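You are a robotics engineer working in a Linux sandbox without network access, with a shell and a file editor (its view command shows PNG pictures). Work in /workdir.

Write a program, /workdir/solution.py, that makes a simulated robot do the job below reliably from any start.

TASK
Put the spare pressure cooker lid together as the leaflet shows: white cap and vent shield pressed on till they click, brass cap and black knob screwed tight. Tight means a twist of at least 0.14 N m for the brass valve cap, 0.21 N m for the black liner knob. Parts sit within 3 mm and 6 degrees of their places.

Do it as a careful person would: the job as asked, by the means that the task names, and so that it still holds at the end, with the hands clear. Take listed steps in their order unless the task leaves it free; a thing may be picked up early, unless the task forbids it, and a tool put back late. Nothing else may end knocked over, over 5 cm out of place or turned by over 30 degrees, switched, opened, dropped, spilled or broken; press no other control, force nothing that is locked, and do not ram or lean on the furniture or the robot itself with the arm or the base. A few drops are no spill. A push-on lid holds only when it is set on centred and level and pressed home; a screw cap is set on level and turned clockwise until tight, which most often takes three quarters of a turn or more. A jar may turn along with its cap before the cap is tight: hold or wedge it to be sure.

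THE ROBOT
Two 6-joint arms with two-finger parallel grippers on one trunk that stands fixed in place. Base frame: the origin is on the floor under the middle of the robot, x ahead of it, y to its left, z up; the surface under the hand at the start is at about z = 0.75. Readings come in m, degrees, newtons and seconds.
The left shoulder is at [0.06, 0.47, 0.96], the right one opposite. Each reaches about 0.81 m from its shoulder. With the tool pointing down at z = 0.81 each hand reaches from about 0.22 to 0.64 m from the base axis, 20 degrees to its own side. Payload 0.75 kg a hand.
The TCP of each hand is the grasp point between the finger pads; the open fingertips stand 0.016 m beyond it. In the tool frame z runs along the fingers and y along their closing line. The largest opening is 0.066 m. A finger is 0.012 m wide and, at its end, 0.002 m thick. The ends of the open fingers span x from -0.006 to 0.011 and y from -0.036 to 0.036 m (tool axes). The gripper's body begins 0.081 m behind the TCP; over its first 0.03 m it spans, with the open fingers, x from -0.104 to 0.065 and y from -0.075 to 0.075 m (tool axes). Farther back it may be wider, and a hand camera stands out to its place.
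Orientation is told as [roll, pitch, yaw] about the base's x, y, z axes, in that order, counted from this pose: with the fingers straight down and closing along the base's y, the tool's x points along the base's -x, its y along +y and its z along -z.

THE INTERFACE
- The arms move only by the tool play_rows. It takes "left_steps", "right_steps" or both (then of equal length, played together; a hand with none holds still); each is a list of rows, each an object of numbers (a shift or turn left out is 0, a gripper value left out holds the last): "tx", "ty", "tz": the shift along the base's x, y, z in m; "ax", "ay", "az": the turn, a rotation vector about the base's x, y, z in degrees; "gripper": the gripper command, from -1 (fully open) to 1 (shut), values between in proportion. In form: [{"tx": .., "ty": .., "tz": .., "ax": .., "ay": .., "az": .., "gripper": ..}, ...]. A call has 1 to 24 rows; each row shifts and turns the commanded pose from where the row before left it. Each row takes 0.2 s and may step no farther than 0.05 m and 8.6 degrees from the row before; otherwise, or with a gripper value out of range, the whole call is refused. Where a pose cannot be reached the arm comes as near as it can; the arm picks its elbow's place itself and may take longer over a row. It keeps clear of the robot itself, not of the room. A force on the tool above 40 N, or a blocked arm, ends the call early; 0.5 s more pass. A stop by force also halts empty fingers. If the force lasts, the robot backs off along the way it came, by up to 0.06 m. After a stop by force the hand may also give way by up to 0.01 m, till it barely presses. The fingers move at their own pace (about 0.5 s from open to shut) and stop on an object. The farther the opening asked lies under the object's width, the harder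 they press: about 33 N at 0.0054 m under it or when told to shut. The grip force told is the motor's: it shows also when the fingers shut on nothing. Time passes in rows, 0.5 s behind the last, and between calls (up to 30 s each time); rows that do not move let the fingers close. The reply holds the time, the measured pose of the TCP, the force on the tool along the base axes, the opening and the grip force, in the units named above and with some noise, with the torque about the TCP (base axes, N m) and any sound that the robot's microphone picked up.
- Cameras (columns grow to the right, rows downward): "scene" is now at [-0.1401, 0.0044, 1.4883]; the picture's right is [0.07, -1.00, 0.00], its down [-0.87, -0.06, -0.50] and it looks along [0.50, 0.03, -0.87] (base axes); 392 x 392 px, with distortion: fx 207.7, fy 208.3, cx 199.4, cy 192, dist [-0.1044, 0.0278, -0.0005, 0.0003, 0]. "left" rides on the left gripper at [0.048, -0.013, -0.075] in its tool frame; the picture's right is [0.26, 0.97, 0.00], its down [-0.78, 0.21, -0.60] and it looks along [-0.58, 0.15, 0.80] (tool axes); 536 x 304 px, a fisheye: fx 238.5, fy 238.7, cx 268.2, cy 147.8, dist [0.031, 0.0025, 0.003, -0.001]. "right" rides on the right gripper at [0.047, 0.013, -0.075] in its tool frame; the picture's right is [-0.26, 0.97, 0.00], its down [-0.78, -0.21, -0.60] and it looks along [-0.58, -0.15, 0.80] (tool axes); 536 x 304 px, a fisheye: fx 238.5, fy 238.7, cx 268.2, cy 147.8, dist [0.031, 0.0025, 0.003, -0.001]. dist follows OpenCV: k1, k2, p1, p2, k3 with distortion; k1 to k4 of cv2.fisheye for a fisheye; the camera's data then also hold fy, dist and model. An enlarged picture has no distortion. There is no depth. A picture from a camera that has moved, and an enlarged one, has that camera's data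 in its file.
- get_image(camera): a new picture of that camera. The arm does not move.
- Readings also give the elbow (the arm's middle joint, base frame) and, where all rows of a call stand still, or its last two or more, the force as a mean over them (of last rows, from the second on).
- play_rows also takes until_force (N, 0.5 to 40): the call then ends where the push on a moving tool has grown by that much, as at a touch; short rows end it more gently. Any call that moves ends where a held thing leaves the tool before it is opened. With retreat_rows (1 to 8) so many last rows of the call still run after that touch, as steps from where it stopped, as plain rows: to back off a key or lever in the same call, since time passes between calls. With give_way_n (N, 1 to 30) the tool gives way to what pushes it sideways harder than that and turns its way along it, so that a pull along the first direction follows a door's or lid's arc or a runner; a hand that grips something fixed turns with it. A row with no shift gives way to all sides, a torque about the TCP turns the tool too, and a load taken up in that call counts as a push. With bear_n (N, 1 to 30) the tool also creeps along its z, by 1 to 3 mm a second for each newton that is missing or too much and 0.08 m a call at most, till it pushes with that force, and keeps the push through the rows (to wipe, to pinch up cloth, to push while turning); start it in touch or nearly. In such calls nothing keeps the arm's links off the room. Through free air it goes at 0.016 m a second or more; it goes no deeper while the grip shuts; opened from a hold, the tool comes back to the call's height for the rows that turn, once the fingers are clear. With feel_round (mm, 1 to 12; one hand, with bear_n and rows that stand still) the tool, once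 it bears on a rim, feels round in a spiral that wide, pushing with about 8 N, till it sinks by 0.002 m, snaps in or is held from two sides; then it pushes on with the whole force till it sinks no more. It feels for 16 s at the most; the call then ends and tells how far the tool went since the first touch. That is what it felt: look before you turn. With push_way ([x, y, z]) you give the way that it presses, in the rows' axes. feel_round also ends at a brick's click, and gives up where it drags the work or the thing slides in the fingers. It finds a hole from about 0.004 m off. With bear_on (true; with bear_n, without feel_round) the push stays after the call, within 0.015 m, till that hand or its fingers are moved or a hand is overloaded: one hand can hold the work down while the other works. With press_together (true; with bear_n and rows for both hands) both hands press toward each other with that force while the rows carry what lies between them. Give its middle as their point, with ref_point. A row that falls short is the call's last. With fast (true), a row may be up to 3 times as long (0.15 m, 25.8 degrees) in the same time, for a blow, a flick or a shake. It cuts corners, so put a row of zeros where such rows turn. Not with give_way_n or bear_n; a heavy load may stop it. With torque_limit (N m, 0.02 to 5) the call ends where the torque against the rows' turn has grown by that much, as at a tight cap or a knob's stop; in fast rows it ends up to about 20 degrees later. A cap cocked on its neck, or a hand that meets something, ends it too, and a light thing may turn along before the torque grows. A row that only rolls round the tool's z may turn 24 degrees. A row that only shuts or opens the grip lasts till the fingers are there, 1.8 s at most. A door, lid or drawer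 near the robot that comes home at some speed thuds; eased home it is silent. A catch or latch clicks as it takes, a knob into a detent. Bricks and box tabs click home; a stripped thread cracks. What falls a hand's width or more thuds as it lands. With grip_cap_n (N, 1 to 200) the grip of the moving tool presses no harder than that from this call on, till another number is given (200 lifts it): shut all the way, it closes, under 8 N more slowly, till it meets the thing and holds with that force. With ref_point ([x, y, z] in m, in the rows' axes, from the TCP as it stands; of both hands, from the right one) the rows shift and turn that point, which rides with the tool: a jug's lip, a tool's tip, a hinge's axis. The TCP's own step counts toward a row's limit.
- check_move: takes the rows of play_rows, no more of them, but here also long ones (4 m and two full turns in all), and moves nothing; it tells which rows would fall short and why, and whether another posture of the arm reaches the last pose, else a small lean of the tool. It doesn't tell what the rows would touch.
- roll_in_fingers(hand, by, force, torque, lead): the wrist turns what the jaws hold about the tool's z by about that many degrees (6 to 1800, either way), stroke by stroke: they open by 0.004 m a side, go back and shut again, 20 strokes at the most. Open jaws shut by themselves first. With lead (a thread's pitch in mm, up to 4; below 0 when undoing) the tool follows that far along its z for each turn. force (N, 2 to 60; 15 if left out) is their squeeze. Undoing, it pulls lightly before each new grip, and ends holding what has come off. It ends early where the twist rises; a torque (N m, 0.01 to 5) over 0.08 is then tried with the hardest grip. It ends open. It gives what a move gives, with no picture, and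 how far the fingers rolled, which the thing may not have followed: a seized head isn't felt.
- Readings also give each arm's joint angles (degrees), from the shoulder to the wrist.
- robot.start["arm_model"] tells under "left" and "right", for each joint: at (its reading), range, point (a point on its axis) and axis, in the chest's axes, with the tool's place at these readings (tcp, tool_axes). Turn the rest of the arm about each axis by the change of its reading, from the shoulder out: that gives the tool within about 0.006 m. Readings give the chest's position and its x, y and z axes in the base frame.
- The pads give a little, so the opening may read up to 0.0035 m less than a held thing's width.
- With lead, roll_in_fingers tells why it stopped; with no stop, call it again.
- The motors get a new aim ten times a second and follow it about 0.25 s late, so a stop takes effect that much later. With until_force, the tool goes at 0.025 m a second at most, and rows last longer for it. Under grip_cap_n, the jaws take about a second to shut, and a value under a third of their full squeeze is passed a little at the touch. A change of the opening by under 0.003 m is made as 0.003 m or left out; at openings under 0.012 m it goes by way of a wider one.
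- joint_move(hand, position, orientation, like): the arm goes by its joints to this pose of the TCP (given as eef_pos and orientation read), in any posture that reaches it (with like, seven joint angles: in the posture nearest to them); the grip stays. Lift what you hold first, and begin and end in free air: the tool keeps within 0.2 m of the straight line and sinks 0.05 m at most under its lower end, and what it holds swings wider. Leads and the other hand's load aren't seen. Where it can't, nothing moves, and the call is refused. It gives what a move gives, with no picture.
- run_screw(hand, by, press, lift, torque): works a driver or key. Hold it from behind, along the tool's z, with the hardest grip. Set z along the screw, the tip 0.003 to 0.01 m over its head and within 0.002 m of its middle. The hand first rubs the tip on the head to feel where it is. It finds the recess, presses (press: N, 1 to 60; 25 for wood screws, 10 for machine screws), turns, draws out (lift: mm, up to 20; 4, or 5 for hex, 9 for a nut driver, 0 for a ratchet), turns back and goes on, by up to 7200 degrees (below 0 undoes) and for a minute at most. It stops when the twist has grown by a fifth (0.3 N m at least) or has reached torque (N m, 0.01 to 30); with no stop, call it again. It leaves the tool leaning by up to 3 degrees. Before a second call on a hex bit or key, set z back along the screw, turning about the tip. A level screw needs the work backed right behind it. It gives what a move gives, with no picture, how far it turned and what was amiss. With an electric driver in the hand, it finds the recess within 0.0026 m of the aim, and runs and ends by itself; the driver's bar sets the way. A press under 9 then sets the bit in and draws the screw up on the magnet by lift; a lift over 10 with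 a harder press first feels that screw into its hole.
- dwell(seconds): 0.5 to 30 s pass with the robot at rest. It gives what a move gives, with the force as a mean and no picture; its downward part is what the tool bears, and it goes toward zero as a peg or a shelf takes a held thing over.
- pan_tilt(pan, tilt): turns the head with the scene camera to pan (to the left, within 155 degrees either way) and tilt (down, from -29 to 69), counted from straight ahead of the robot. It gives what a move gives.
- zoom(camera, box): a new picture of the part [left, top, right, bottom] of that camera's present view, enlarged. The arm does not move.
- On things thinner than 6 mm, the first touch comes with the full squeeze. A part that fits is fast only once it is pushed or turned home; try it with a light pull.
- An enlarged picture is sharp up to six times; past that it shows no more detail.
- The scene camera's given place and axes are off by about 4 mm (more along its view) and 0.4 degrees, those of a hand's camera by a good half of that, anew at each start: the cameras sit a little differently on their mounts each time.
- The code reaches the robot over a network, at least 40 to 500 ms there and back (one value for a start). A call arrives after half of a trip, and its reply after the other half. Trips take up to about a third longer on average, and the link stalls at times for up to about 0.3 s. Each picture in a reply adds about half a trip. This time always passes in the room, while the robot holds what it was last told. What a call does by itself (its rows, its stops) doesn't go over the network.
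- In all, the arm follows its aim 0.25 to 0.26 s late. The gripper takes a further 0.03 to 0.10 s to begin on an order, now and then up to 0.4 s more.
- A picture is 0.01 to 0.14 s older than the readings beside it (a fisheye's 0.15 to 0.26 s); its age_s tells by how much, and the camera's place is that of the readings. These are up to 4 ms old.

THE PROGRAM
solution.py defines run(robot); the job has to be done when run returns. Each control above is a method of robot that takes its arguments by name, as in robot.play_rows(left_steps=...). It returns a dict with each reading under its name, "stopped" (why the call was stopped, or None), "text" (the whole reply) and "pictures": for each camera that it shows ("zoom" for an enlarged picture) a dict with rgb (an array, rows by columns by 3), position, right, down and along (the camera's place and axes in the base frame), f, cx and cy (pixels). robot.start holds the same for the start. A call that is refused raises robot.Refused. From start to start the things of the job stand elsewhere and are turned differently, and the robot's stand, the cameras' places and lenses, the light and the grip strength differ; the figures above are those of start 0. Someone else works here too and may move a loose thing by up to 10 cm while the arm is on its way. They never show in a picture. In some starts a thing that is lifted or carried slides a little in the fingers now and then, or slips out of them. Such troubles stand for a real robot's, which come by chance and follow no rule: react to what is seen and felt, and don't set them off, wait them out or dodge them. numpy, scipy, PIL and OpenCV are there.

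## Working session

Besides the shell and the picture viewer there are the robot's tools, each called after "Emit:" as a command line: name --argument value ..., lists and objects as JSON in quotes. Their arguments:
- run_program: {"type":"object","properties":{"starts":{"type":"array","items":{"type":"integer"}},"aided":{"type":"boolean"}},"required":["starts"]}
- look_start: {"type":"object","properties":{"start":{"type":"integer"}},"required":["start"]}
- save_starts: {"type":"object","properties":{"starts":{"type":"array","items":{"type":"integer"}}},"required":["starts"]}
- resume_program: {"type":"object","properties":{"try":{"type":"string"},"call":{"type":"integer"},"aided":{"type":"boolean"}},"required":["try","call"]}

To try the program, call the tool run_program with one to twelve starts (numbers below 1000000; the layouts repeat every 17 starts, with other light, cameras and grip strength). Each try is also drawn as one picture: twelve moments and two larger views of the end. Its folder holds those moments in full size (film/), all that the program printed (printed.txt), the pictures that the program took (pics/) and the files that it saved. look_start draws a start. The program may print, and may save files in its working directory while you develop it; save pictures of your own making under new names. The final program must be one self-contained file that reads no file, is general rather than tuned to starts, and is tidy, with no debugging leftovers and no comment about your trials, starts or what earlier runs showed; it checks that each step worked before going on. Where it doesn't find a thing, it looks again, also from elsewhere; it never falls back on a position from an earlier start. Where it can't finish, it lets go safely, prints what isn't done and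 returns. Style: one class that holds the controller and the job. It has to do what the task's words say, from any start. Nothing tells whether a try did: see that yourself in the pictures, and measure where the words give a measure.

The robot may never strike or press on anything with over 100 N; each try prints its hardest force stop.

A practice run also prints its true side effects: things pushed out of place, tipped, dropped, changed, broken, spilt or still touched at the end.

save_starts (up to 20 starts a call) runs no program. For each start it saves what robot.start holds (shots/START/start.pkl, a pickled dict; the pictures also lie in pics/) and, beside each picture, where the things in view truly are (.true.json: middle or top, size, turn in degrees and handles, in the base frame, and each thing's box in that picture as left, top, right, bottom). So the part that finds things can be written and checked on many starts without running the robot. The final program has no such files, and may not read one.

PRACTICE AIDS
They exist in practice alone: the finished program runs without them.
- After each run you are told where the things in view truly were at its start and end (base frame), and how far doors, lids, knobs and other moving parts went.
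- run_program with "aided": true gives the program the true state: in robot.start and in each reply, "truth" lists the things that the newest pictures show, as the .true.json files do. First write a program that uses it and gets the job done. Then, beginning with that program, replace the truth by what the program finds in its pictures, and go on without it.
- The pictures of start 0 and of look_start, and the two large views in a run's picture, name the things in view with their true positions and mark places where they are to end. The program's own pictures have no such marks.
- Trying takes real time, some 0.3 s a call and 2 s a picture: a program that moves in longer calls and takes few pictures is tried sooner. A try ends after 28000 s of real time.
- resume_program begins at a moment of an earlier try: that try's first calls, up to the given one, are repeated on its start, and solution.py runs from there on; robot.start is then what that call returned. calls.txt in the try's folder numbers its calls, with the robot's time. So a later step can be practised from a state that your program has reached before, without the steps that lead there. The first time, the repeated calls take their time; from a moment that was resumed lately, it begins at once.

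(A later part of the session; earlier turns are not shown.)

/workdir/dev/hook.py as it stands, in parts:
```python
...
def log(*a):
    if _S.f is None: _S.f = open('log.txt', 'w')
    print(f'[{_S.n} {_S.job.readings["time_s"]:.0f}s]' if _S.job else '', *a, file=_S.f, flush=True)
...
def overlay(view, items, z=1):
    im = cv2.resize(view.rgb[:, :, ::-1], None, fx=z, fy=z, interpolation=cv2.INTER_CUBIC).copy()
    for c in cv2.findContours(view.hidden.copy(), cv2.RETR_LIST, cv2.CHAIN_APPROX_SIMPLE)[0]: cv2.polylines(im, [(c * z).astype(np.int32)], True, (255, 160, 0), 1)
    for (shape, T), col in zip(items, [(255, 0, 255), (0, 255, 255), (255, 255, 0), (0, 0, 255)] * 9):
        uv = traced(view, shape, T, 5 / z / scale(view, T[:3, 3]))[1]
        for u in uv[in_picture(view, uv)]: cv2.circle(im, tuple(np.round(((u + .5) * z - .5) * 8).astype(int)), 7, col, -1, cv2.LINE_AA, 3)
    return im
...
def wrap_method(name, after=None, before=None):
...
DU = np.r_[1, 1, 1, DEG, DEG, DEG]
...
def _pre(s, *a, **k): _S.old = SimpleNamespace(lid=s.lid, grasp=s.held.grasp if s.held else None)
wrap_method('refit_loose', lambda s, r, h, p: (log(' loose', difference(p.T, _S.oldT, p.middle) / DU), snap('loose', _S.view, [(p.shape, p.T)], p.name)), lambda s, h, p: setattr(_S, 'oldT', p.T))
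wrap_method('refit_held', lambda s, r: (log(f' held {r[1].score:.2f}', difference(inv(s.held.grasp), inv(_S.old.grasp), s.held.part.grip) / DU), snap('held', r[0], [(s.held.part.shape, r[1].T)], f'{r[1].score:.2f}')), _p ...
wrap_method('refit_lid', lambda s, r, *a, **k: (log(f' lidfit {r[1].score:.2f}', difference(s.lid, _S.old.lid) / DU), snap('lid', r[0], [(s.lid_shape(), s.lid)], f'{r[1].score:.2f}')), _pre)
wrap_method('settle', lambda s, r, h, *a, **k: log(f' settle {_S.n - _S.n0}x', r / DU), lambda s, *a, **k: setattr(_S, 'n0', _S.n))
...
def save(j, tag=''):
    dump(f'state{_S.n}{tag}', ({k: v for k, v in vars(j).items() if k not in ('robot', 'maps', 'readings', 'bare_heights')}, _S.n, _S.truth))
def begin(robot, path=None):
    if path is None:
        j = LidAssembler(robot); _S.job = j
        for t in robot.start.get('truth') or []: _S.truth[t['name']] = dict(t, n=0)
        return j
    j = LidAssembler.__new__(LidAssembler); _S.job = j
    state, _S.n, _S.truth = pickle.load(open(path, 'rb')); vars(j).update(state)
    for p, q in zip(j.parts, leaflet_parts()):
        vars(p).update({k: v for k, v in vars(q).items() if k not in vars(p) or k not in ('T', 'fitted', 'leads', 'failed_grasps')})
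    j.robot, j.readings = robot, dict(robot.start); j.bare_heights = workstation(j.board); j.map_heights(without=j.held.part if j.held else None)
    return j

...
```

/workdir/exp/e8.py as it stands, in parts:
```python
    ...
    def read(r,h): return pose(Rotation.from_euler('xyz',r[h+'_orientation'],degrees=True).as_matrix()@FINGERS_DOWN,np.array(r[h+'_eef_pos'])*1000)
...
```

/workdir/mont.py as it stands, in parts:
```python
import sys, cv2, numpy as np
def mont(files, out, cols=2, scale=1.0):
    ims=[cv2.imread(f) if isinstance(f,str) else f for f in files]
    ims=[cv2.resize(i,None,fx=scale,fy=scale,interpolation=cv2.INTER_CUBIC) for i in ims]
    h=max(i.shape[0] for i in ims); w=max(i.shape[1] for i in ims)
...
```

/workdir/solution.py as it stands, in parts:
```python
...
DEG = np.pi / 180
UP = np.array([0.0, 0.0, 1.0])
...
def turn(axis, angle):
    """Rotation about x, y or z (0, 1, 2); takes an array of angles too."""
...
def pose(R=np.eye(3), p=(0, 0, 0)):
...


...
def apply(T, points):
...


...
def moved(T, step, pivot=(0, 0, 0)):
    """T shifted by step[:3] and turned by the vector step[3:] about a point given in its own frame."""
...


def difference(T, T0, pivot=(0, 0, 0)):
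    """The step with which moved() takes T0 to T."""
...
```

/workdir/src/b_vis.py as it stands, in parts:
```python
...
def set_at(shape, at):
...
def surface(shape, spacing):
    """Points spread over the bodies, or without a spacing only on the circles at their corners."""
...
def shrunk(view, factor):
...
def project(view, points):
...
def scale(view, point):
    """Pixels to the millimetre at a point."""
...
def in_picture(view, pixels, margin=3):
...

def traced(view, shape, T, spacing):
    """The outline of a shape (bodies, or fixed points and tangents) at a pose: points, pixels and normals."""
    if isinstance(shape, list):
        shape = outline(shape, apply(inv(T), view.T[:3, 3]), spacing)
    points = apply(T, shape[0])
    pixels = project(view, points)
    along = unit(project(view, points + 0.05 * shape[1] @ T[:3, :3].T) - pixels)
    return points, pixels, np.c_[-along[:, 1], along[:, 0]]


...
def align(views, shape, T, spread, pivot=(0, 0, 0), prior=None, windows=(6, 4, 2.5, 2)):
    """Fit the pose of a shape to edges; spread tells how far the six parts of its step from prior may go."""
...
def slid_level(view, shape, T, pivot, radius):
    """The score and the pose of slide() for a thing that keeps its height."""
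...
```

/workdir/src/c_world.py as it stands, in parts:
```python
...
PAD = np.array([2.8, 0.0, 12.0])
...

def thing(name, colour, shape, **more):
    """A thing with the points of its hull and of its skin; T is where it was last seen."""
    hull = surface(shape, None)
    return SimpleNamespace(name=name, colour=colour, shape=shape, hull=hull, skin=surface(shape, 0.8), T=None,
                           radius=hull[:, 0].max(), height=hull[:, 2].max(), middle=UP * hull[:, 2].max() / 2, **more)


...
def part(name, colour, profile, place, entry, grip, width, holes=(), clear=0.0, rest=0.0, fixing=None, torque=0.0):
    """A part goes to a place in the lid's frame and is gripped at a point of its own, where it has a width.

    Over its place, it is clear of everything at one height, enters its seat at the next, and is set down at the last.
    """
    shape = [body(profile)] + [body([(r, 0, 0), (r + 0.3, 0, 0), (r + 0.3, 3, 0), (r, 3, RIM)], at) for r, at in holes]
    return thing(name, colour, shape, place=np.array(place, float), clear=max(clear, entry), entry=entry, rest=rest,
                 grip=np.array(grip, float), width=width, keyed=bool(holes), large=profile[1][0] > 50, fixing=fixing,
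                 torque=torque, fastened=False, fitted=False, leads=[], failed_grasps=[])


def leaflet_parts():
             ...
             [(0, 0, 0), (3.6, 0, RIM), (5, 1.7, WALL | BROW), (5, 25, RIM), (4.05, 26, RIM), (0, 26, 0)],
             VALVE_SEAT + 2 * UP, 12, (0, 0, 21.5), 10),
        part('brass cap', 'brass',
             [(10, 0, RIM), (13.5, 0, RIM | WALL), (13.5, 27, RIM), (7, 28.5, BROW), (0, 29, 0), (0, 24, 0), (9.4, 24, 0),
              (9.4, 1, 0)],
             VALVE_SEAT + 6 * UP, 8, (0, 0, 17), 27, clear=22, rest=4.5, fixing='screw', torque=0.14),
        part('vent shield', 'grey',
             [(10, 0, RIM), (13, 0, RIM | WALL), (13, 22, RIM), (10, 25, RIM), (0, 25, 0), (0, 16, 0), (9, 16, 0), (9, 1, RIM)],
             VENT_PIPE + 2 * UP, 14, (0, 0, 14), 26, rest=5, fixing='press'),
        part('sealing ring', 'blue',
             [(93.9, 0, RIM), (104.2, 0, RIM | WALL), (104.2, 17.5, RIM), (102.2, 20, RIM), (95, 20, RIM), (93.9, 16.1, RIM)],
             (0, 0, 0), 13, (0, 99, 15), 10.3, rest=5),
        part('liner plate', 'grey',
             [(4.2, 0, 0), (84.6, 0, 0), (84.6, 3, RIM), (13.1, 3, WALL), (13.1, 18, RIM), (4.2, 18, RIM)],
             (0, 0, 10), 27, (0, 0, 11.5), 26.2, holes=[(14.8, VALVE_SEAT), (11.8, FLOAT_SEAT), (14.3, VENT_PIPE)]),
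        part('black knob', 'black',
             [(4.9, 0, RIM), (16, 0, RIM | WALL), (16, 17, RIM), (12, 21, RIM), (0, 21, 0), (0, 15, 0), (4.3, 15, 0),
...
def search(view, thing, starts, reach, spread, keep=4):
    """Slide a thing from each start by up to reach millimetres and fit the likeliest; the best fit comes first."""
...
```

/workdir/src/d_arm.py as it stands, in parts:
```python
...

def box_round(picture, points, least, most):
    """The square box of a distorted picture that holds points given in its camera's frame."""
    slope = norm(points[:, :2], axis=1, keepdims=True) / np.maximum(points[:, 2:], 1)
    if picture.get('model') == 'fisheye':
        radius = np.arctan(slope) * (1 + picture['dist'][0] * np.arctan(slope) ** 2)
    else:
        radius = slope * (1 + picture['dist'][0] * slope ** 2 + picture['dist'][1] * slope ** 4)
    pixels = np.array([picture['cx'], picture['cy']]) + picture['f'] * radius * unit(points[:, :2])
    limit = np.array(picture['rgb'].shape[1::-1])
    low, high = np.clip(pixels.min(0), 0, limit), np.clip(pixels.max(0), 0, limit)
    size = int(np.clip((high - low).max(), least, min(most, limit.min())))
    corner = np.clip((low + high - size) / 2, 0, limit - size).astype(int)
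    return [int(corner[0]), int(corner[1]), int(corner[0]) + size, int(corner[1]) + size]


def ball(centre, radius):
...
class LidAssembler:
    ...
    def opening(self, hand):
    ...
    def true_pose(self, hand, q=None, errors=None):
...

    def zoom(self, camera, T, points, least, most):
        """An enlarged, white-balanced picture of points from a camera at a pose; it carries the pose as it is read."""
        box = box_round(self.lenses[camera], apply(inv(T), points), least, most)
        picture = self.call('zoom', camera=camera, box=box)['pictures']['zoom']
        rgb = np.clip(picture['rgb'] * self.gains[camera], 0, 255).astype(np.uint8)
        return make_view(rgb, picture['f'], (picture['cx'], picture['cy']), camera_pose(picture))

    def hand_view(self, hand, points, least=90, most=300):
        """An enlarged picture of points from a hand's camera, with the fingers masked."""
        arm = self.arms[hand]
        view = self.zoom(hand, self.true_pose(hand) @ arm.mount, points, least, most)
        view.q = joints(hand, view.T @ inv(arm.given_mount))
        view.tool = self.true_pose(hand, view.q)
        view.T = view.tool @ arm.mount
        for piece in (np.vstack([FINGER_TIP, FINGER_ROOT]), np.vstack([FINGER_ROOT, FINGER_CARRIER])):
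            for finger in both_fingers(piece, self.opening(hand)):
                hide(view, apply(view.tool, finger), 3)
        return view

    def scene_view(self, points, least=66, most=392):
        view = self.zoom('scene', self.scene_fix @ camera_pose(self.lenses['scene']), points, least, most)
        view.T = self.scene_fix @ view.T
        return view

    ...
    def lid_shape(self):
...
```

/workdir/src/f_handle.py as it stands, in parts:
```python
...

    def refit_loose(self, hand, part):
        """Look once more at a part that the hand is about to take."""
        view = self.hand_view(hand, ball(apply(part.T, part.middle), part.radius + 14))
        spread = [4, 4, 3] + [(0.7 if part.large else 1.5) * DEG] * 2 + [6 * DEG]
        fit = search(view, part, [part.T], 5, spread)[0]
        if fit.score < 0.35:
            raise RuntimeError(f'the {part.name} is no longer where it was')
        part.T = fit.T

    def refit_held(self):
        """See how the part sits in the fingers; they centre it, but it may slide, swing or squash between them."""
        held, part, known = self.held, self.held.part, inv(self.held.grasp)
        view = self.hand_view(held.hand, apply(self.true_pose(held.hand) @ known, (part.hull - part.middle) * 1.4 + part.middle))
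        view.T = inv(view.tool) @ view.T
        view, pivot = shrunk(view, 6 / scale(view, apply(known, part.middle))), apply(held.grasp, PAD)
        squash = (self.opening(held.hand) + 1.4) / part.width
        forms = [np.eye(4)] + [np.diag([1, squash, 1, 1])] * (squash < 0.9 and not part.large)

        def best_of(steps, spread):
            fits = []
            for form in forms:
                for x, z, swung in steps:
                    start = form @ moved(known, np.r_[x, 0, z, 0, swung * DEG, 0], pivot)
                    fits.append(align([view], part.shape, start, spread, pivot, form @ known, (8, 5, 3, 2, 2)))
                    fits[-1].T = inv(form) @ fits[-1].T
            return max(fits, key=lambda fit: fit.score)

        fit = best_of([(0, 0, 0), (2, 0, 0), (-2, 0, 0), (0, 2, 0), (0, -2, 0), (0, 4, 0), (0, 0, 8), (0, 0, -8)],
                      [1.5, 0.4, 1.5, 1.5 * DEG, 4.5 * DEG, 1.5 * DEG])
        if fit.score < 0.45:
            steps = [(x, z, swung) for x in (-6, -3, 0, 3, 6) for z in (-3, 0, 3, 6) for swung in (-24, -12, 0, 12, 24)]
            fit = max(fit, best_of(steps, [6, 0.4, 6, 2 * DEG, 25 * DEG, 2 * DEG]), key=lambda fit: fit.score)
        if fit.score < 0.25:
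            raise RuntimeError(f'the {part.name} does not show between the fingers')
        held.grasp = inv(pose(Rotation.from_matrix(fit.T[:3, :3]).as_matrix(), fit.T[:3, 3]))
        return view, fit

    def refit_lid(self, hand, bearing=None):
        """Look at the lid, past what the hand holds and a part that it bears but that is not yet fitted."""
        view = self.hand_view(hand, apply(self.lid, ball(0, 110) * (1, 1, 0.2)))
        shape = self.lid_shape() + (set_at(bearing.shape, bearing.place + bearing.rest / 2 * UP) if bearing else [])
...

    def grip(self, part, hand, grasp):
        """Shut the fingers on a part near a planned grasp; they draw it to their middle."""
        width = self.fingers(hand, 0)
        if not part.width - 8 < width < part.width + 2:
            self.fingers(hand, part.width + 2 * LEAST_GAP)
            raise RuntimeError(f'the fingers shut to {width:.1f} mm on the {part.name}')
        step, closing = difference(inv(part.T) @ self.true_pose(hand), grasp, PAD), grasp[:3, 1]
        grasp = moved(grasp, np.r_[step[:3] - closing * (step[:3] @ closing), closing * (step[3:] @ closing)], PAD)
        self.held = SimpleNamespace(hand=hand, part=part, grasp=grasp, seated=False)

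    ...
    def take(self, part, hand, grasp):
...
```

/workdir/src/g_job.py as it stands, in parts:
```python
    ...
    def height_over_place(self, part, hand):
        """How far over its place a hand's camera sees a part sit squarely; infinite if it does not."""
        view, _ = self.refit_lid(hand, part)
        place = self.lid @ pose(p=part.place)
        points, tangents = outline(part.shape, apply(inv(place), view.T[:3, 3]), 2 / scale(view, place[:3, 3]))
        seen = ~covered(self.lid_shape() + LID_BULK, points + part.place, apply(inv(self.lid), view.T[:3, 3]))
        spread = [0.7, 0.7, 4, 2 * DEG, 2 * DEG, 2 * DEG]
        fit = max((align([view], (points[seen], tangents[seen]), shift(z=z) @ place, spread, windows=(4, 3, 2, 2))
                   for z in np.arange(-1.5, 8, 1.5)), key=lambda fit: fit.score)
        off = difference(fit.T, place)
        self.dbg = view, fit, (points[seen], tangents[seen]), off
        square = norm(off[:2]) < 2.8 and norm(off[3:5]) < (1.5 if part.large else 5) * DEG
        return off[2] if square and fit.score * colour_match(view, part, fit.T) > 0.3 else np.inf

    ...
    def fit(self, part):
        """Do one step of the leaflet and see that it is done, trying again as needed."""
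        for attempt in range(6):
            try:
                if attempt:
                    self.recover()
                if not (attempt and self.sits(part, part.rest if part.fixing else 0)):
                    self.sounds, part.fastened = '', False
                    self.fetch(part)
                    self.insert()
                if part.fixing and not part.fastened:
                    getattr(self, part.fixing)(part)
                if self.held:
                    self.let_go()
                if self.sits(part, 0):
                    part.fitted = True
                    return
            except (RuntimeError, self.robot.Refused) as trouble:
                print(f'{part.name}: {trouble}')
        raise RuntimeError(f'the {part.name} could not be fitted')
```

```bash
cd /workdir/runs/026_start51 && grep -vE "fingers|lidfit|loose" log.txt | cut -c1-250
```

```text
[233 428s] inspect brass cap True [ 458.6 -165.3  778.3] lean 0.2 (truth [ 456. -164.  776.] tilt 0 yaw 66.0 @233)
[233 428s] PLAN brass cap right last pitch 30 q pick [ 26.  38.  92.  40.  47. -99.] put [49. 51. 57.  2. 42. -5.] [489.   29.3 807.4] lean 0.4 az 89 yaw -44.9
[240 441s]  settle 0x [-0.3   0.64 -1.57 -0.08  0.11  0.1 ]
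[241 443s]  settle 0x [ 0.29  0.22  0.28  0.15 -0.3   0.45]
[244 446s]  held 0.56 [-0.05 -0.01 -1.24  0.59 -1.51 -0.32]
[247 453s]  held 0.54 [ 0.19 -0.01 -0.15 -0.11  0.01  0.06]
[251 459s]  settle 2x [-0.01 -0.56  1.27 -0.12  0.04 -0.18]
[252 459s]  held 0.53 [-0.09 -0.1   1.1  -0.2   1.58  0.09]
[256 464s]  settle 2x [-0.07 -0.03 -0.26 -0.01 -0.01  0.19]
[257 466s]  lower to 2.5 push 0 -> 1.2 [-0.1 -0.4  1.2 -0.1  0.1 -0.1] F [-0.6 -1.7  2.3] M [-0.13  0.12 -0.03]
[258 467s]  lower to 0.0 push 0 -> 0.0 [-0.1 -0.6  0.  -0.3  0.2  0.1] F [-10.5 -11.6   3.2] M [ 0.2  -0.24 -0.07]
[259 469s]  lower to -2.5 push 0 -> -0.2 [ 0.2 -0.4 -0.2 -0.3  0.  -0.1] F [-0.7 -0.6 10. ] M [-0.14  0.26 -0.06]
[260 470s]  lower to -5.0 push 0 -> -0.1 [ 0.4 -0.2 -0.1 -0.1 -0.1  0. ] F [-8.9 -9.4  9.8] M [ 0.12 -0.15  0.01]
[261 473s] TWIST 35 False push 5 F [ -7.2 -12.4   5.6] M [ 0.12 -0.01  0.06] q [ 55.  60.  40. -22.  62.  55.] before (truth [486.  30. 821.] tilt 0 yaw -21.0 @261) (truth [538.  30. 797.] tilt 0 yaw -90.0 @261)
[262 474s]  lower to 0.0 push 0 -> -0.1 [ 0.1  0.1 -0.1 -0.1 -0.  -0.1] F [-6.4 -8.4  5. ] M [ 0.01  0.08 -0.05]
[273 499s]  settle 0x [ 0.41 -0.44 -0.08 -0.01 -0.35  0.11]
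[277 506s]  settle 3x [ 0.29 -0.19  0.75  0.05 -0.23  0.13]
[279 512s] TWIST 115 False push 5 F [-8.5  3.2  3.7] M [-0.01 -0.12  0.1 ] q [-40.  55.  49. -21.  68.  68.] before (truth [484.  31. 820.] tilt 0 yaw -138.0 @279) (truth [536.  28. 797.] tilt 0 yaw -92.0 @279)
[280 514s]  lower to 0.0 push 0 -> -0.0 [ 0.   0.  -0.   0.1  0.1 -0.1] F [-11.4   8.9  -0.4] M [-0.23 -0.21  0.07]
[285 523s]  settle 1x [ 0.4   0.72  0.64  0.08 -0.3  -0.07]
[287 531s] TWIST 115 False push 5 F [-11.6   6.3   3.9] M [-0.15 -0.18  0.06] q [-40.  54.  49. -21.  67.  68.] before (truth [482.  31. 820.] tilt 0 yaw 104.0 @287) (truth [534.  28. 797.] tilt 0 yaw -94.0 @287)
[288 532s]  lower to 0.0 push 0 -> -0.1 [ 0.   0.1 -0.1 -0.  -0.1 -0.2] F [-4.1  3.2  4.6] M [ 0.05  0.23 -0.05]
[293 542s]  settle 1x [ 0.92  0.16  0.65 -0.39 -0.63  0.18]
[295 548s] TWIST 115 False push 5 F [-10.8   6.6   5.1] M [-0.01 -0.11  0.1 ] q [-40.  54.  51. -21.  66.  68.] before (truth [481.  32. 819.] tilt 0 yaw -11.0 @295) (truth [532.  27. 797.] tilt 0 yaw -95.0 @295)
[296 550s]  lower to 0.0 push 0 -> 0.0 [ 0.1 -0.   0.  -0.  -0.  -0.2] F [0.  1.4 5.9] M [ 0.22  0.12 -0.13]
[301 559s]  settle 1x [ 0.45  0.12  0.44 -0.44 -0.44  0.27]
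[303 566s] TWIST 115 False push 5 F [-10.2   6.1   4.7] M [-0.05 -0.12  0.08] q [-40.  53.  51. -21.  66.  68.] before (truth [479.  32. 819.] tilt 0 yaw -123.0 @303) (truth [531.  27. 797.] tilt 0 yaw -96.0 @303)
[304 567s]  lower to 0.0 push 0 -> -0.1 [ 0.1 -0.1 -0.1 -0.1  0.2 -0.1] F [ 0.8 -0.7  5.7] M [ 0.06  0.06 -0.02]
[309 576s]  settle 1x [ 0.62 -0.43  0.74 -0.22 -0.59 -0.05]
[311 583s] TWIST 115 False push 5 F [-11.8   6.5   4.6] M [-0.02 -0.19  0.12] q [-40.  53.  52. -21.  66.  68.] before (truth [478.  34. 818.] tilt 0 yaw 122.0 @311) (truth [530.  28. 797.] tilt 0 yaw -96.0 @311)
[312 585s]  lower to 0.0 push 0 -> -0.0 [ 0.1  0.  -0.   0.1 -0.  -0.1] F [-2.7  1.4  4.8] M [ 0.08  0.21 -0.06]
[317 594s]  settle 1x [ 0.68 -0.42  0.13 -0.48 -0.66  0.01]
[319 601s] TWIST 115 False push 5 F [-14.5   8.9   7.8] M [-0.12 -0.19  0.09] q [-40.  53.  53. -21.  66.  68.] before (truth [477.  36. 818.] tilt 0 yaw 4.0 @319) (truth [528.  31. 797.] tilt 0 yaw -95.0 @319)
[320 603s]  lower to 0.0 push 0 -> 0.0 [ 0.  -0.   0.  -0.  -0.1 -0.3] F [ 0.2 -0.3  5.6] M [ 0.28  0.22 -0.18]
[325 612s]  settle 1x [ 0.58  0.02  0.68 -0.33 -0.51 -0.02]
[327 618s] TWIST 115 False push 5 F [-12.2   7.2   6.4] M [-0.13 -0.14  0.12] q [-40.  52.  54. -21.  65.  69.] before (truth [476.  37. 817.] tilt 0 yaw -115.0 @327) (truth [528.  34. 797.] tilt 0 yaw -93.0 @327)
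[328 620s]  lower to 0.0 push 0 -> 0.0 [ 0.1 -0.   0.  -0.  -0.  -0.2] F [-4.5  4.3  4.2] M [ 0.16  0.16 -0.08]
[333 629s]  settle 1x [ 0.74 -0.04  1.46 -0.21 -0.58  0.01]
[335 636s] TWIST 115 False push 5 F [ 2.1 -5.   7.2] M [ 0.25  0.2  -0.03] q [-40.  52.  55. -21.  64.  69.] before (truth [474.  38. 817.] tilt 0 yaw 126.0 @335) (truth [526.  34. 797.] tilt 0 yaw -95.0 @335)
[336 637s]  lower to 0.0 push 0 -> 0.0 [-0.  -0.   0.  -0.  -0.  -0.1] F [-8.1  6.4  4.3] M [-0.08  0.06  0.04]
[342 648s]  settle 2x [-0.04  0.72 -0.02 -0.18 -0.36  0.14]
[344 655s] STOPPED play_rows stopped in row 22 (left hand): the torque grew by the amount asked; the commanded pose is now the measured one
[344 655s] TEXT play_rows stopped in row 22 (left hand): the torque grew by the amount asked; the commanded pose is now the measured one
[344 655s] TWIST 110 True push 5 F [ 7.7 -6.   4.5] M [ 0.19  0.27 -0.26] q [-40.  49.  60. -21.  59.  62.] before (truth [473.  40. 816.] tilt 0 yaw 12.0 @344) (truth [524.  34. 797.] tilt 0 yaw -96.0 @344)
[347 659s] SITS brass cap -0.8 score 0.77 col 1.00 [-0.  -0.7 -0.8 -0.1 -0.   0. ] (truth [473.  40. 817.] tilt 0 yaw 12.0 @347) (truth [525.  34. 797.] tilt 0 yaw -96.0 @347)
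[347 659s] FITTED brass cap real 375
[352 674s] inspect vent shield True [ 319.8 -181.7  764.1] lean 89.9 (truth [ 317. -180.  763.] tilt 90 yaw 30.0 @352)
[352 674s] PLAN vent shield right stage pitch 55 q pick [ 29.  31. 116.  52.  47.  49.] put [  49.   45.  100.   81.   52. -136.] [255.   0. 750.] lean 0.0 az -64 yaw 120.0
[359 687s]  settle 1x [ 0.68  0.42  0.52  0.33 -0.35  0.14]
[360 689s]  settle 0x [-0.21 -0.1  -0.21  0.04  0.22 -0.01]
[363 692s]  held 0.65 [ 0.33  0.05 -0.58 -0.11 -0.32  0.15]
[367 702s]  held 0.79 [ 0.01 -0.05  0.16  0.03  0.05 -0.05]
[368 704s]  settle 0x [ 0.5   0.36 -0.18  0.39 -0.22  0.01]
[369 706s]  lower to 0.0 push 0 -> 1.7 [ 0.4  1.1  1.7 -0.  -0.   0.1] F [-4.6 -6.3  6.9] M [-0.07 -0.12 -0.18]
[370 707s]  lower to -2.0 push 0 -> 1.7 [ 0.7  1.4  1.7 -0.1  0.1  0.2] F [-3.7 -5.2  7.3] M [ 0.11  0.07 -0.01]
[375 721s] inspect vent shield True [256.8   0.7 763.6] lean 0.2 (truth [252.   2. 762.] tilt 0 yaw -162.0 @375)
[375 721s] PLAN vent shield left last pitch 30 q pick [-56.  41.  91. -41.  46. 100.] put [-39.  47.  65.   2.  38.  -4.] [561.8  72.7 803.6] lean 0.3 az -23 yaw 91.4
[385 745s]  settle 1x [ 0.01 -0.11  0.43 -0.12  0.2   0.21]
[386 747s]  settle 0x [-0.2  -0.28 -0.63  0.08  0.17  0.05]
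[389 750s]  held 0.68 [ 1.33  0.16 -1.04  0.11  0.05 -0.07]
[393 758s]  held 0.73 [ 0.07 -0.03  0.06  0.04 -0.04 -0.03]
[395 761s]  settle 0x [ 0.01  0.    0.3  -0.06 -0.02  0.01]
[396 761s]  held 0.74 [-0.01 -0.01  0.05  0.   -0.01 -0.01]
[405 773s]  settle 8x [ 0.69  0.22  0.    0.28 -0.1   0.18]
[406 775s]  lower to 8.0 push 0 -> 9.8 [ 0.1 -0.6  9.8 -0.3 -0.1 -0.2] F [-3.1  3.5  1.4] M [-0.02 -0.15 -0.07]
[407 776s]  lower to 5.5 push 0 -> 7.2 [ 0.4 -0.5  7.2 -0.4 -0.1 -0.2] F [ 0.9 -0.4  3.6] M [0.14 0.23 0.05]
[408 778s]  lower to 3.0 push 0 -> 6.9 [ 0.5 -0.3  6.9 -0.2 -0.2 -0.2] F [-6.4  5.1  5.2] M [-0.06  0.04  0.  ]
[409 779s]  lower to 0.5 push 0 -> 6.1 [ 1.2 -0.8  6.1 -0.5 -0.2 -0.1] F [-2.5  0.8  7.3] M [0.29 0.22 0.03]
[411 781s]  held 0.73 [ 0.09  0.02 -0.09 -0.12  1.56  0.08]
[415 786s]  settle 3x [-0.13  0.12 -0.4  -0.07  0.16 -0.01]
[416 787s]  lower to 8.0 push 0 -> 8.2 [0.  0.9 8.2 0.3 0.  0.3] F [-4.4  4.9  1.9] M [-0.17 -0.24 -0.02]
[417 789s]  lower to 5.5 push 0 -> 6.7 [ 0.4 -0.   6.7  0.1 -0.   0.3] F [ 1.  -0.6  1.9] M [ 0.04  0.1  -0.01]
[418 790s]  lower to 3.0 push 0 -> 2.6 [-0.7  0.7  2.6  0.3 -0.  -0.1] F [-0.9  0.8  2.4] M [ 0.18  0.09 -0.02]
[419 792s]  lower to 0.5 push 0 -> 1.7 [-0.1  0.1  1.7  0.1 -0.3 -0.1] F [ 1.3 -1.3  2.5] M [ 0.21  0.08 -0.03]
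[420 793s]  lower to -2.0 push 0 -> -1.4 [-0.1  1.1 -1.4  0.1 -0.2  0.2] F [-0.5 -0.7  2.4] M [0.08 0.13 0.  ]
[421 795s]  lower to -4.5 push 0 -> -3.3 [-0.2  0.5 -3.3  0.1 -0.1  0.1] F [-9.   6.8  1.9] M [ 0.05 -0.07 -0.03]
[422 796s]  lower to 0.0 push 4 -> -0.0 [-0.1  0.5 -0.   0.2 -0.   0. ] F [ 2.6 -2.   2.8] M [ 0.05 -0.03  0.03]
[423 798s]  lower to 0.0 push 6 -> -0.1 [-0.1  0.6 -0.1  0.1  0.   0.2] F [ 1.5 -0.1  4.5] M [-0.23 -0.25 -0.01]
[424 799s]  lower to 0.0 push 8 -> -0.0 [-0.4  0.9 -0.   0.3  0.1 -0.1] F [ 6.3 -4.3  5.5] M [-0.03 -0.22 -0.05]
[425 801s]  lower to 0.0 push 10 -> 0.1 [-0.8  1.7  0.1  0.5  0.4 -0.3] F [ 2.5 -1.6  5.1] M [-0.23 -0.39 -0.03]
[426 802s]  lower to 0.0 push 12 -> -0.0 [-1.   1.9 -0.   0.4  0.6 -0.2] F [ 3.1 -1.   8.6] M [-0.2  -0.4  -0.01]
[427 804s]  lower to 0.0 push 14 -> -0.0 [-1.3  2.1 -0.   0.5  0.8 -0. ] F [ 4.3 -3.1 11.5] M [-0.16 -0.21 -0.05]
[428 805s]  lower to 0.0 push 16 -> -0.5 [-1.6  2.3 -0.5  0.3  0.9  0.2] F [ 6.  -3.8 16.4] M [-0.28 -0.26  0.  ]
[429 806s] TEXT play_rows heard: snap
[429 806s]  lower to 0.0 push 18 -> -1.6 [-2.1  2.7 -1.6  0.4  1.   0.3] F [ 15.6 -10.8  18.7] M [-0.03  0.08  0.  ]
[430 808s]  lower to 0.0 push 0 -> -0.1 [-0.1 -0.2 -0.1 -0.1 -0.1  0.2] F [1.7 0.3 3.9] M [-0.11  0.04 -0.03]
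[433 812s] SITS vent shield 0.7 score 0.72 col 1.00 [ 0.2  0.   0.7  0.3 -0.1  0. ] (truth [560.  76. 811.] tilt 0 yaw -71.0 @433) (truth [524.  35. 797.] tilt 0 yaw -95.0 @433)
[433 812s] FITTED vent shield real 591
[435 817s] inspect sealing ring True [605.  406.6 773.4] lean 0.2 (truth [603. 408. 772.] tilt 0 yaw 79.0 @435)
[435 817s] PLAN sealing ring left last pitch 25 q pick [ -14.   33.  100.   34.   48. -105.] put [-40.  41.  76.  20.  44. -47.] [526.3  33.5 802.2] lean 0.6 az 66 yaw -72.6
[440 826s] PRINT sealing ring: the sealing ring is no longer where it was
[440 826s] Traceback (most recent call last):
  File "solution.py", line 1714, in run
    for p in j.parts[3:]: j.fit(p)
                          ~~~~~^^^
  File "solution.py", line 1646, in new
    r = old(self, *a, **k)
  File "solution.py", line 1615, in fit
    raise RuntimeError(f'the {part.name} could not be fitted')
RuntimeError: the sealing ring could not be fitted
```

```bash
cd /workdir/runs/026_start51 && ls pics | tail -4; python3 ../../mont.py /workdir/tmp/m.png 4 0.6 v0347_sits.jpg v0433_sits.jpg v0435_insp.jpg $(ls pics/*.png | tail -1); ls *.pkl
```

```text
488_zoom.json
488_zoom.png
493_zoom.json
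493_zoom.png
state347.pkl
state433.pkl
```

View /workdir/tmp/m.png

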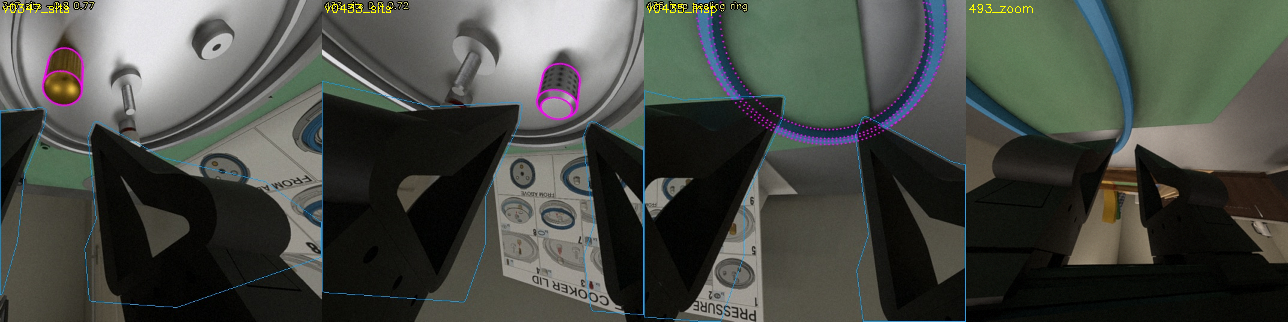

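```bash
cd /workdir && python3 - <<'E'
s=open('src/d_arm.py').read()
s=s.replace('''def box_round(picture, points, least, most):
    """The square box of a distorted picture that holds points given in its camera's frame."""''','''def box_round(picture, points, least, most, side):
    """The square box of a distorted picture that holds points of its camera's frame, or their left (-1) or right (1)."""''')
s=s.replace("corner = np.clip((low + high - size) / 2, 0, limit - size).astype(int)","corner = np.clip((low + high - size + (side, 0) * (high - low - size)) / 2, 0, limit - size).astype(int)")
s=s.replace("def zoom(self, camera, T, points, least, most):","def zoom(self, camera, T, points, least, most, side=0):").replace("apply(inv(T), points), least, most)","apply(inv(T), points), least, most, side)")
s=s.replace("def hand_view(self, hand, points, least=90, most=300):","def hand_view(self, hand, points, side=0):").replace("self.true_pose(hand) @ arm.mount, points, least, most)","self.true_pose(hand) @ arm.mount, points, 90, 300, side)")
s=s.replace('''    def scene_view(self''','''    def hand_views(self, hand, points, wide):
        return [self.hand_view(hand, points, side) for side in ((-1, 1) if wide else (0,))]

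    def scene_view(self''')
open('src/d_arm.py','w').write(s)

s=open('src/b_vis.py').read()
s=s.replace('''def traced(''','''def hide_skin(view, points):
    """Mask what a thing covers, given points on it that are under a millimetre apart; its holes stay open."""
    pixels = project(view, points)
    ok = in_picture(view, pixels, 0)
    if ok.any():
        dots, size = np.zeros_like(view.hidden), int(0.5 * view.f / apply(inv(view.T), points[ok])[:, 2].min()) + 2
        dots[tuple(pixels[ok].round().astype(int).T[::-1])] = 1
        view.hidden |= cv2.dilate(dots, cv2.getStructuringElement(cv2.MORPH_ELLIPSE, (2 * size + 1,) * 2))
        view.maps = None


def traced(''')
open('src/b_vis.py','w').write(s)

s=open('src/c_world.py').read()
s=s.replace('''    hull = surface(shape, None)
    return SimpleNamespace(name=name, colour=colour, shape=shape, hull=hull, skin=surface(shape, 0.8), T=None,''','''    hull, skin = surface(shape, None), surface(shape, 0.8)
    for r, at in holes:
        skin = skin[norm((skin - at)[:, :2], axis=1) > r - 0.1]
    return SimpleNamespace(name=name, colour=colour, shape=shape, hull=hull, skin=skin, T=None,''')
s=s.replace("def thing(name, colour, shape, **more):","def thing(name, colour, shape, holes=(), **more):").replace("return thing(name, colour, shape, place=","return thing(name, colour, shape, holes, place=")
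s=s.replace("VENT_PIPE + 2 * UP, 14, (0, 0, 14), 26, rest=5,","VENT_PIPE + 2.5 * UP, 13.5, (0, 0, 14), 26, rest=1.5,")
open('src/c_world.py','w').write(s)

s=open('src/f_handle.py').read()
a=s.index("    def refit_loose"); b=s.index("    def grip(self")
s=s[:a]+'''    def refit_loose(self, hand, part):
        """Look once more at a part that the hand is about to take."""
        views = self.hand_views(hand, apply(part.T, np.vstack([part.hull + d for d in ball(0, 12)])), part.large)
        if part.large:
            fit = align(views, part.shape, part.T, [4, 4, 3, 0.7 * DEG, 0.7 * DEG, 3 * DEG], part.middle, windows=(12, 8, 5, 3, 2))
        else:
            fit = search(views[0], part, [part.T], 5, [4, 4, 3, 1.5 * DEG, 1.5 * DEG, 6 * DEG])[0]
        self.dbg = views, fit
        if fit.score < 0.35:
            raise RuntimeError(f'the {part.name} is no longer where it was')
        part.T = fit.T

    def refit_held(self):
        """See how the part sits in the fingers; they centre it, but it may slide, swing or squash between them."""
        held, part, known = self.held, self.held.part, inv(self.held.grasp)
        points = apply(self.true_pose(held.hand) @ known, np.vstack([part.hull + d for d in ball(0, 5)]))
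        views = self.hand_views(held.hand, points, part.large)
        for view in views:
            view.T = inv(view.tool) @ view.T
        views, pivot = [shrunk(view, 6 / scale(view, PAD)) for view in views], apply(held.grasp, PAD)
        squash = (self.opening(held.hand) + 1.4) / part.width
        forms = [np.eye(4)] + [np.diag([1, squash, 1, 1])] * (squash < 0.9 and not part.large)

        def best_of(steps, spread):
            fits = []
            for form in forms:
                for x, z, swung in steps:
                    start = form @ moved(known, np.r_[x, 0, z, 0, swung * DEG, 0], pivot)
                    fits.append(align(views, part.shape, start, spread, pivot, form @ known, (8, 5, 3, 2, 2)))
                    fits[-1].T = inv(form) @ fits[-1].T
            return max(fits, key=lambda fit: fit.score)

        swung = 3 if part.large else 8
        fit = best_of([(0, 0, 0), (2, 0, 0), (-2, 0, 0), (0, 2, 0), (0, -2, 0), (0, 4, 0), (0, 0, swung), (0, 0, -swung)],
                      [1.5, 0.4, 1.5, 1.5 * DEG, 4.5 * DEG, 1.5 * DEG])
        if fit.score < 0.45:
            steps = [(x, z, k * swung) for x in (-6, -3, 0, 3, 6) for z in (-3, 0, 3, 6) for k in (-3, -1.5, 0, 1.5, 3)]
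            fit = max(fit, best_of(steps, [6, 0.4, 6, 2 * DEG, 25 * DEG, 2 * DEG]), key=lambda fit: fit.score)
        self.dbg = views, fit
        if fit.score < 0.25:
            raise RuntimeError(f'the {part.name} does not show between the fingers')
        held.grasp = inv(pose(Rotation.from_matrix(fit.T[:3, :3]).as_matrix(), fit.T[:3, 3]))

    def refit_lid(self, hand, bearing=None):
        """Look at the lid, past what the hand holds and a part that it bears but that is not yet fitted."""
        held, shape, spread = self.held, self.lid_shape(), [8, 8, 4, 1 * DEG, 1 * DEG, 5 * DEG]
        views = self.hand_views(hand, apply(self.lid, ball(0, 110) * (1, 1, 0.2)), held and held.part.large)
        for view in views:
            if held:
                hide_skin(view, apply(view.tool @ inv(held.grasp), held.part.skin))
        if bearing:
            shape += [SimpleNamespace(**{**vars(b), 'profile': b.profile * (1, 1, 0)})
                      for b in set_at(bearing.shape, bearing.place + bearing.rest / 2 * UP)]
        small = [shrunk(view, 1.2 * norm(self.lid[:3, 3] - view.T[:3, 3]) / view.f) for view in views]
        starts = [self.lid, align(small, shape, self.lid, spread, windows=(8, 5, 3)).T,
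                  slid_level(small[0], shape, self.lid, (0, 0, 0), 10)[1]]
        fit = max((align(views, shape, T, spread, prior=self.lid, windows=(5, 3, 2, 2)) for T in starts),
                  key=lambda fit: fit.score)
        if fit.score < 0.48:   # it slides and turns easily
            starts = [slid_level(small[0], shape, self.lid @ pose(turn(2, yaw * DEG)), (0, 0, 0), 40)
                      for yaw in range(-40, 41, 4)]
            for _, T in sorted(starts, key=lambda start: -start[0])[:4]:
                T = align(small, shape, T, spread, windows=(8, 5, 3)).T
                fit = max(fit, align(views, shape, T, spread, windows=(5, 3, 2, 2)), key=lambda fit: fit.score)
        self.dbg = views, fit, shape
        if fit.score < 0.35:
            raise RuntimeError('the lid is not where it was')
        self.lid = fit.T
        return views[0]

'''+s[b:]
open('src/f_handle.py','w').write(s)
s=open('src/g_job.py').read()
s=s.replace("view, _ = self.refit_lid(hand, part)","view = self.refit_lid(hand, part)")
open('src/g_job.py','w').write(s)

s=open('dev/hook.py').read()
import re
s='\n'.join(l for l in s.split('\n') if not l.startswith(("wrap_method('refit_loose'","wrap_method('refit_held'","wrap_method('refit_lid'")))
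s+='''
def snaps(tag, views, items, text=''):
    ims = [overlay(v, items) for v in views]; h = max(len(i) for i in ims)
    im = np.hstack([cv2.resize(i, (h, h)) for i in ims])
    for c, w in (((0, 0, 0), 3), ((0, 255, 255), 1)): cv2.putText(im, f'{_S.n} {tag} {text}', (3, 34), 0, .6, c, w)
    cv2.imwrite(f'v{_S.n:04d}_{tag}.jpg', im)
def wrap_always(name, after):
    old = getattr(LidAssembler, name)
    def new(s, *a, **k):
        was = SimpleNamespace(lid=s.lid, grasp=s.held.grasp if s.held else None, T={p.name: p.T for p in s.parts}); s.dbg = None
        try: return old(s, *a, **k)
        finally:
            if s.dbg is not None: after(s, was, s.dbg[0], s.dbg[1], *a, **k)
    setattr(LidAssembler, name, new)
wrap_always('refit_loose', lambda s, was, vs, f, h, p: (log(f' loose {f.score:.2f}', difference(f.T, was.T[p.name], p.middle) / DU), snaps('loose', vs, [(p.shape, f.T)], f'{p.name} {f.score:.2f}')))
wrap_always('refit_held', lambda s, was, vs, f: (log(f' held {f.score:.2f}', difference(inv(s.held.grasp), inv(was.grasp), s.held.part.grip) / DU), snaps('held', vs, [(s.held.part.shape, f.T)], f'{f.score:.2f}')))
wrap_always('refit_lid', lambda s, was, vs, f, *a: (log(f' lidfit {f.score:.2f}', difference(f.T, was.lid) / DU), snaps('lid', vs, [(s.dbg[2], f.T)], f'{f.score:.2f}')))
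'''
s=s.replace("if k not in ('robot', 'maps', 'readings', 'bare_heights')}, _S.n","if k not in ('robot', 'maps', 'readings', 'bare_heights', 'dbg')}, _S.n").replace("('T', 'fitted', 'leads', 'failed_grasps')","('T', 'fitted', 'fastened', 'leads', 'failed_grasps')")
open('dev/hook.py','w').write(s)
E
cat > exp/e16.py <<'E'
def run(robot):
    j=begin(robot,'/workdir/runs/026_start51/state433.pkl')
    try:
        for p in j.parts[5:]: j.fit(p)
    except Exception: log(traceback.format_exc())
E
./build.sh dev/hook.py exp/e16.py; sed -i 's/for attempt in range(6):/for attempt in range(1):/' solution.py
```

```text
(no output)
```

Emit:
resume_program --try "026_start51" --call 433 --aided true

```text
start 51: the program ran to its end; ended at 1179 s after 232 calls; force stops 0; side effects: relid knob is still touched; picture: runs/027_start51/film.png
truly, at the start (base frame, m): red float middle [0.37, 0.121, 0.762], turned -53.0 degrees; safety valve plunger middle [0.347, -0.219, 0.763], turned -154.0 degrees; blue sealing ring middle [0.603, 0.408, 0.772], turned 79.0 degrees; aluminum liner plate middle [0.648, -0.308, 0.771], turned -8.0 degrees; white float cap middle [0.395, 0.038, 0.769], turned 148.0 degrees; brass valve cap middle [0.456, -0.164, 0.776], turned 66.0 degrees; vent shield middle [0.347, -0.237, 0.762], turned 35.0 degrees; black liner knob middle [0.366, -0.382, 0.76], turned -46.0 degrees; spare cooker lid middle [0.538, 0.03, 0.797], turned -90.0 degrees; green prep board middle [0.563, 0.03, 0.762], turned -90.0 degrees
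truly, at the end (base frame, m): red float middle [0.547, -0.015, 0.811], turned -83.0 degrees; blue sealing ring middle [0.521, 0.033, 0.808], turned 5.0 degrees; aluminum liner plate middle [0.52, 0.034, 0.815], turned -95.0 degrees; white float cap middle [0.547, -0.015, 0.823], turned 164.0 degrees; brass valve cap middle [0.469, 0.038, 0.817], turned 14.0 degrees; black liner knob middle [0.521, 0.034, 0.844], turned 64.0 degrees; spare cooker lid middle [0.521, 0.033, 0.797], turned -95.0 degrees; green prep board middle [0.563, 0.03, 0.762], turned -90.0 degrees; cooker lid leaflet middle [0.838, 0.03, 0.883], turned -90.0 degrees; tray divider middle [0.373, 0.791, 0.788], turned -90.0 degrees; tray divider middle [0.338, 0.791, 0.788], turned -90.0 degrees
black knob: the black knob does not go into its seat
```

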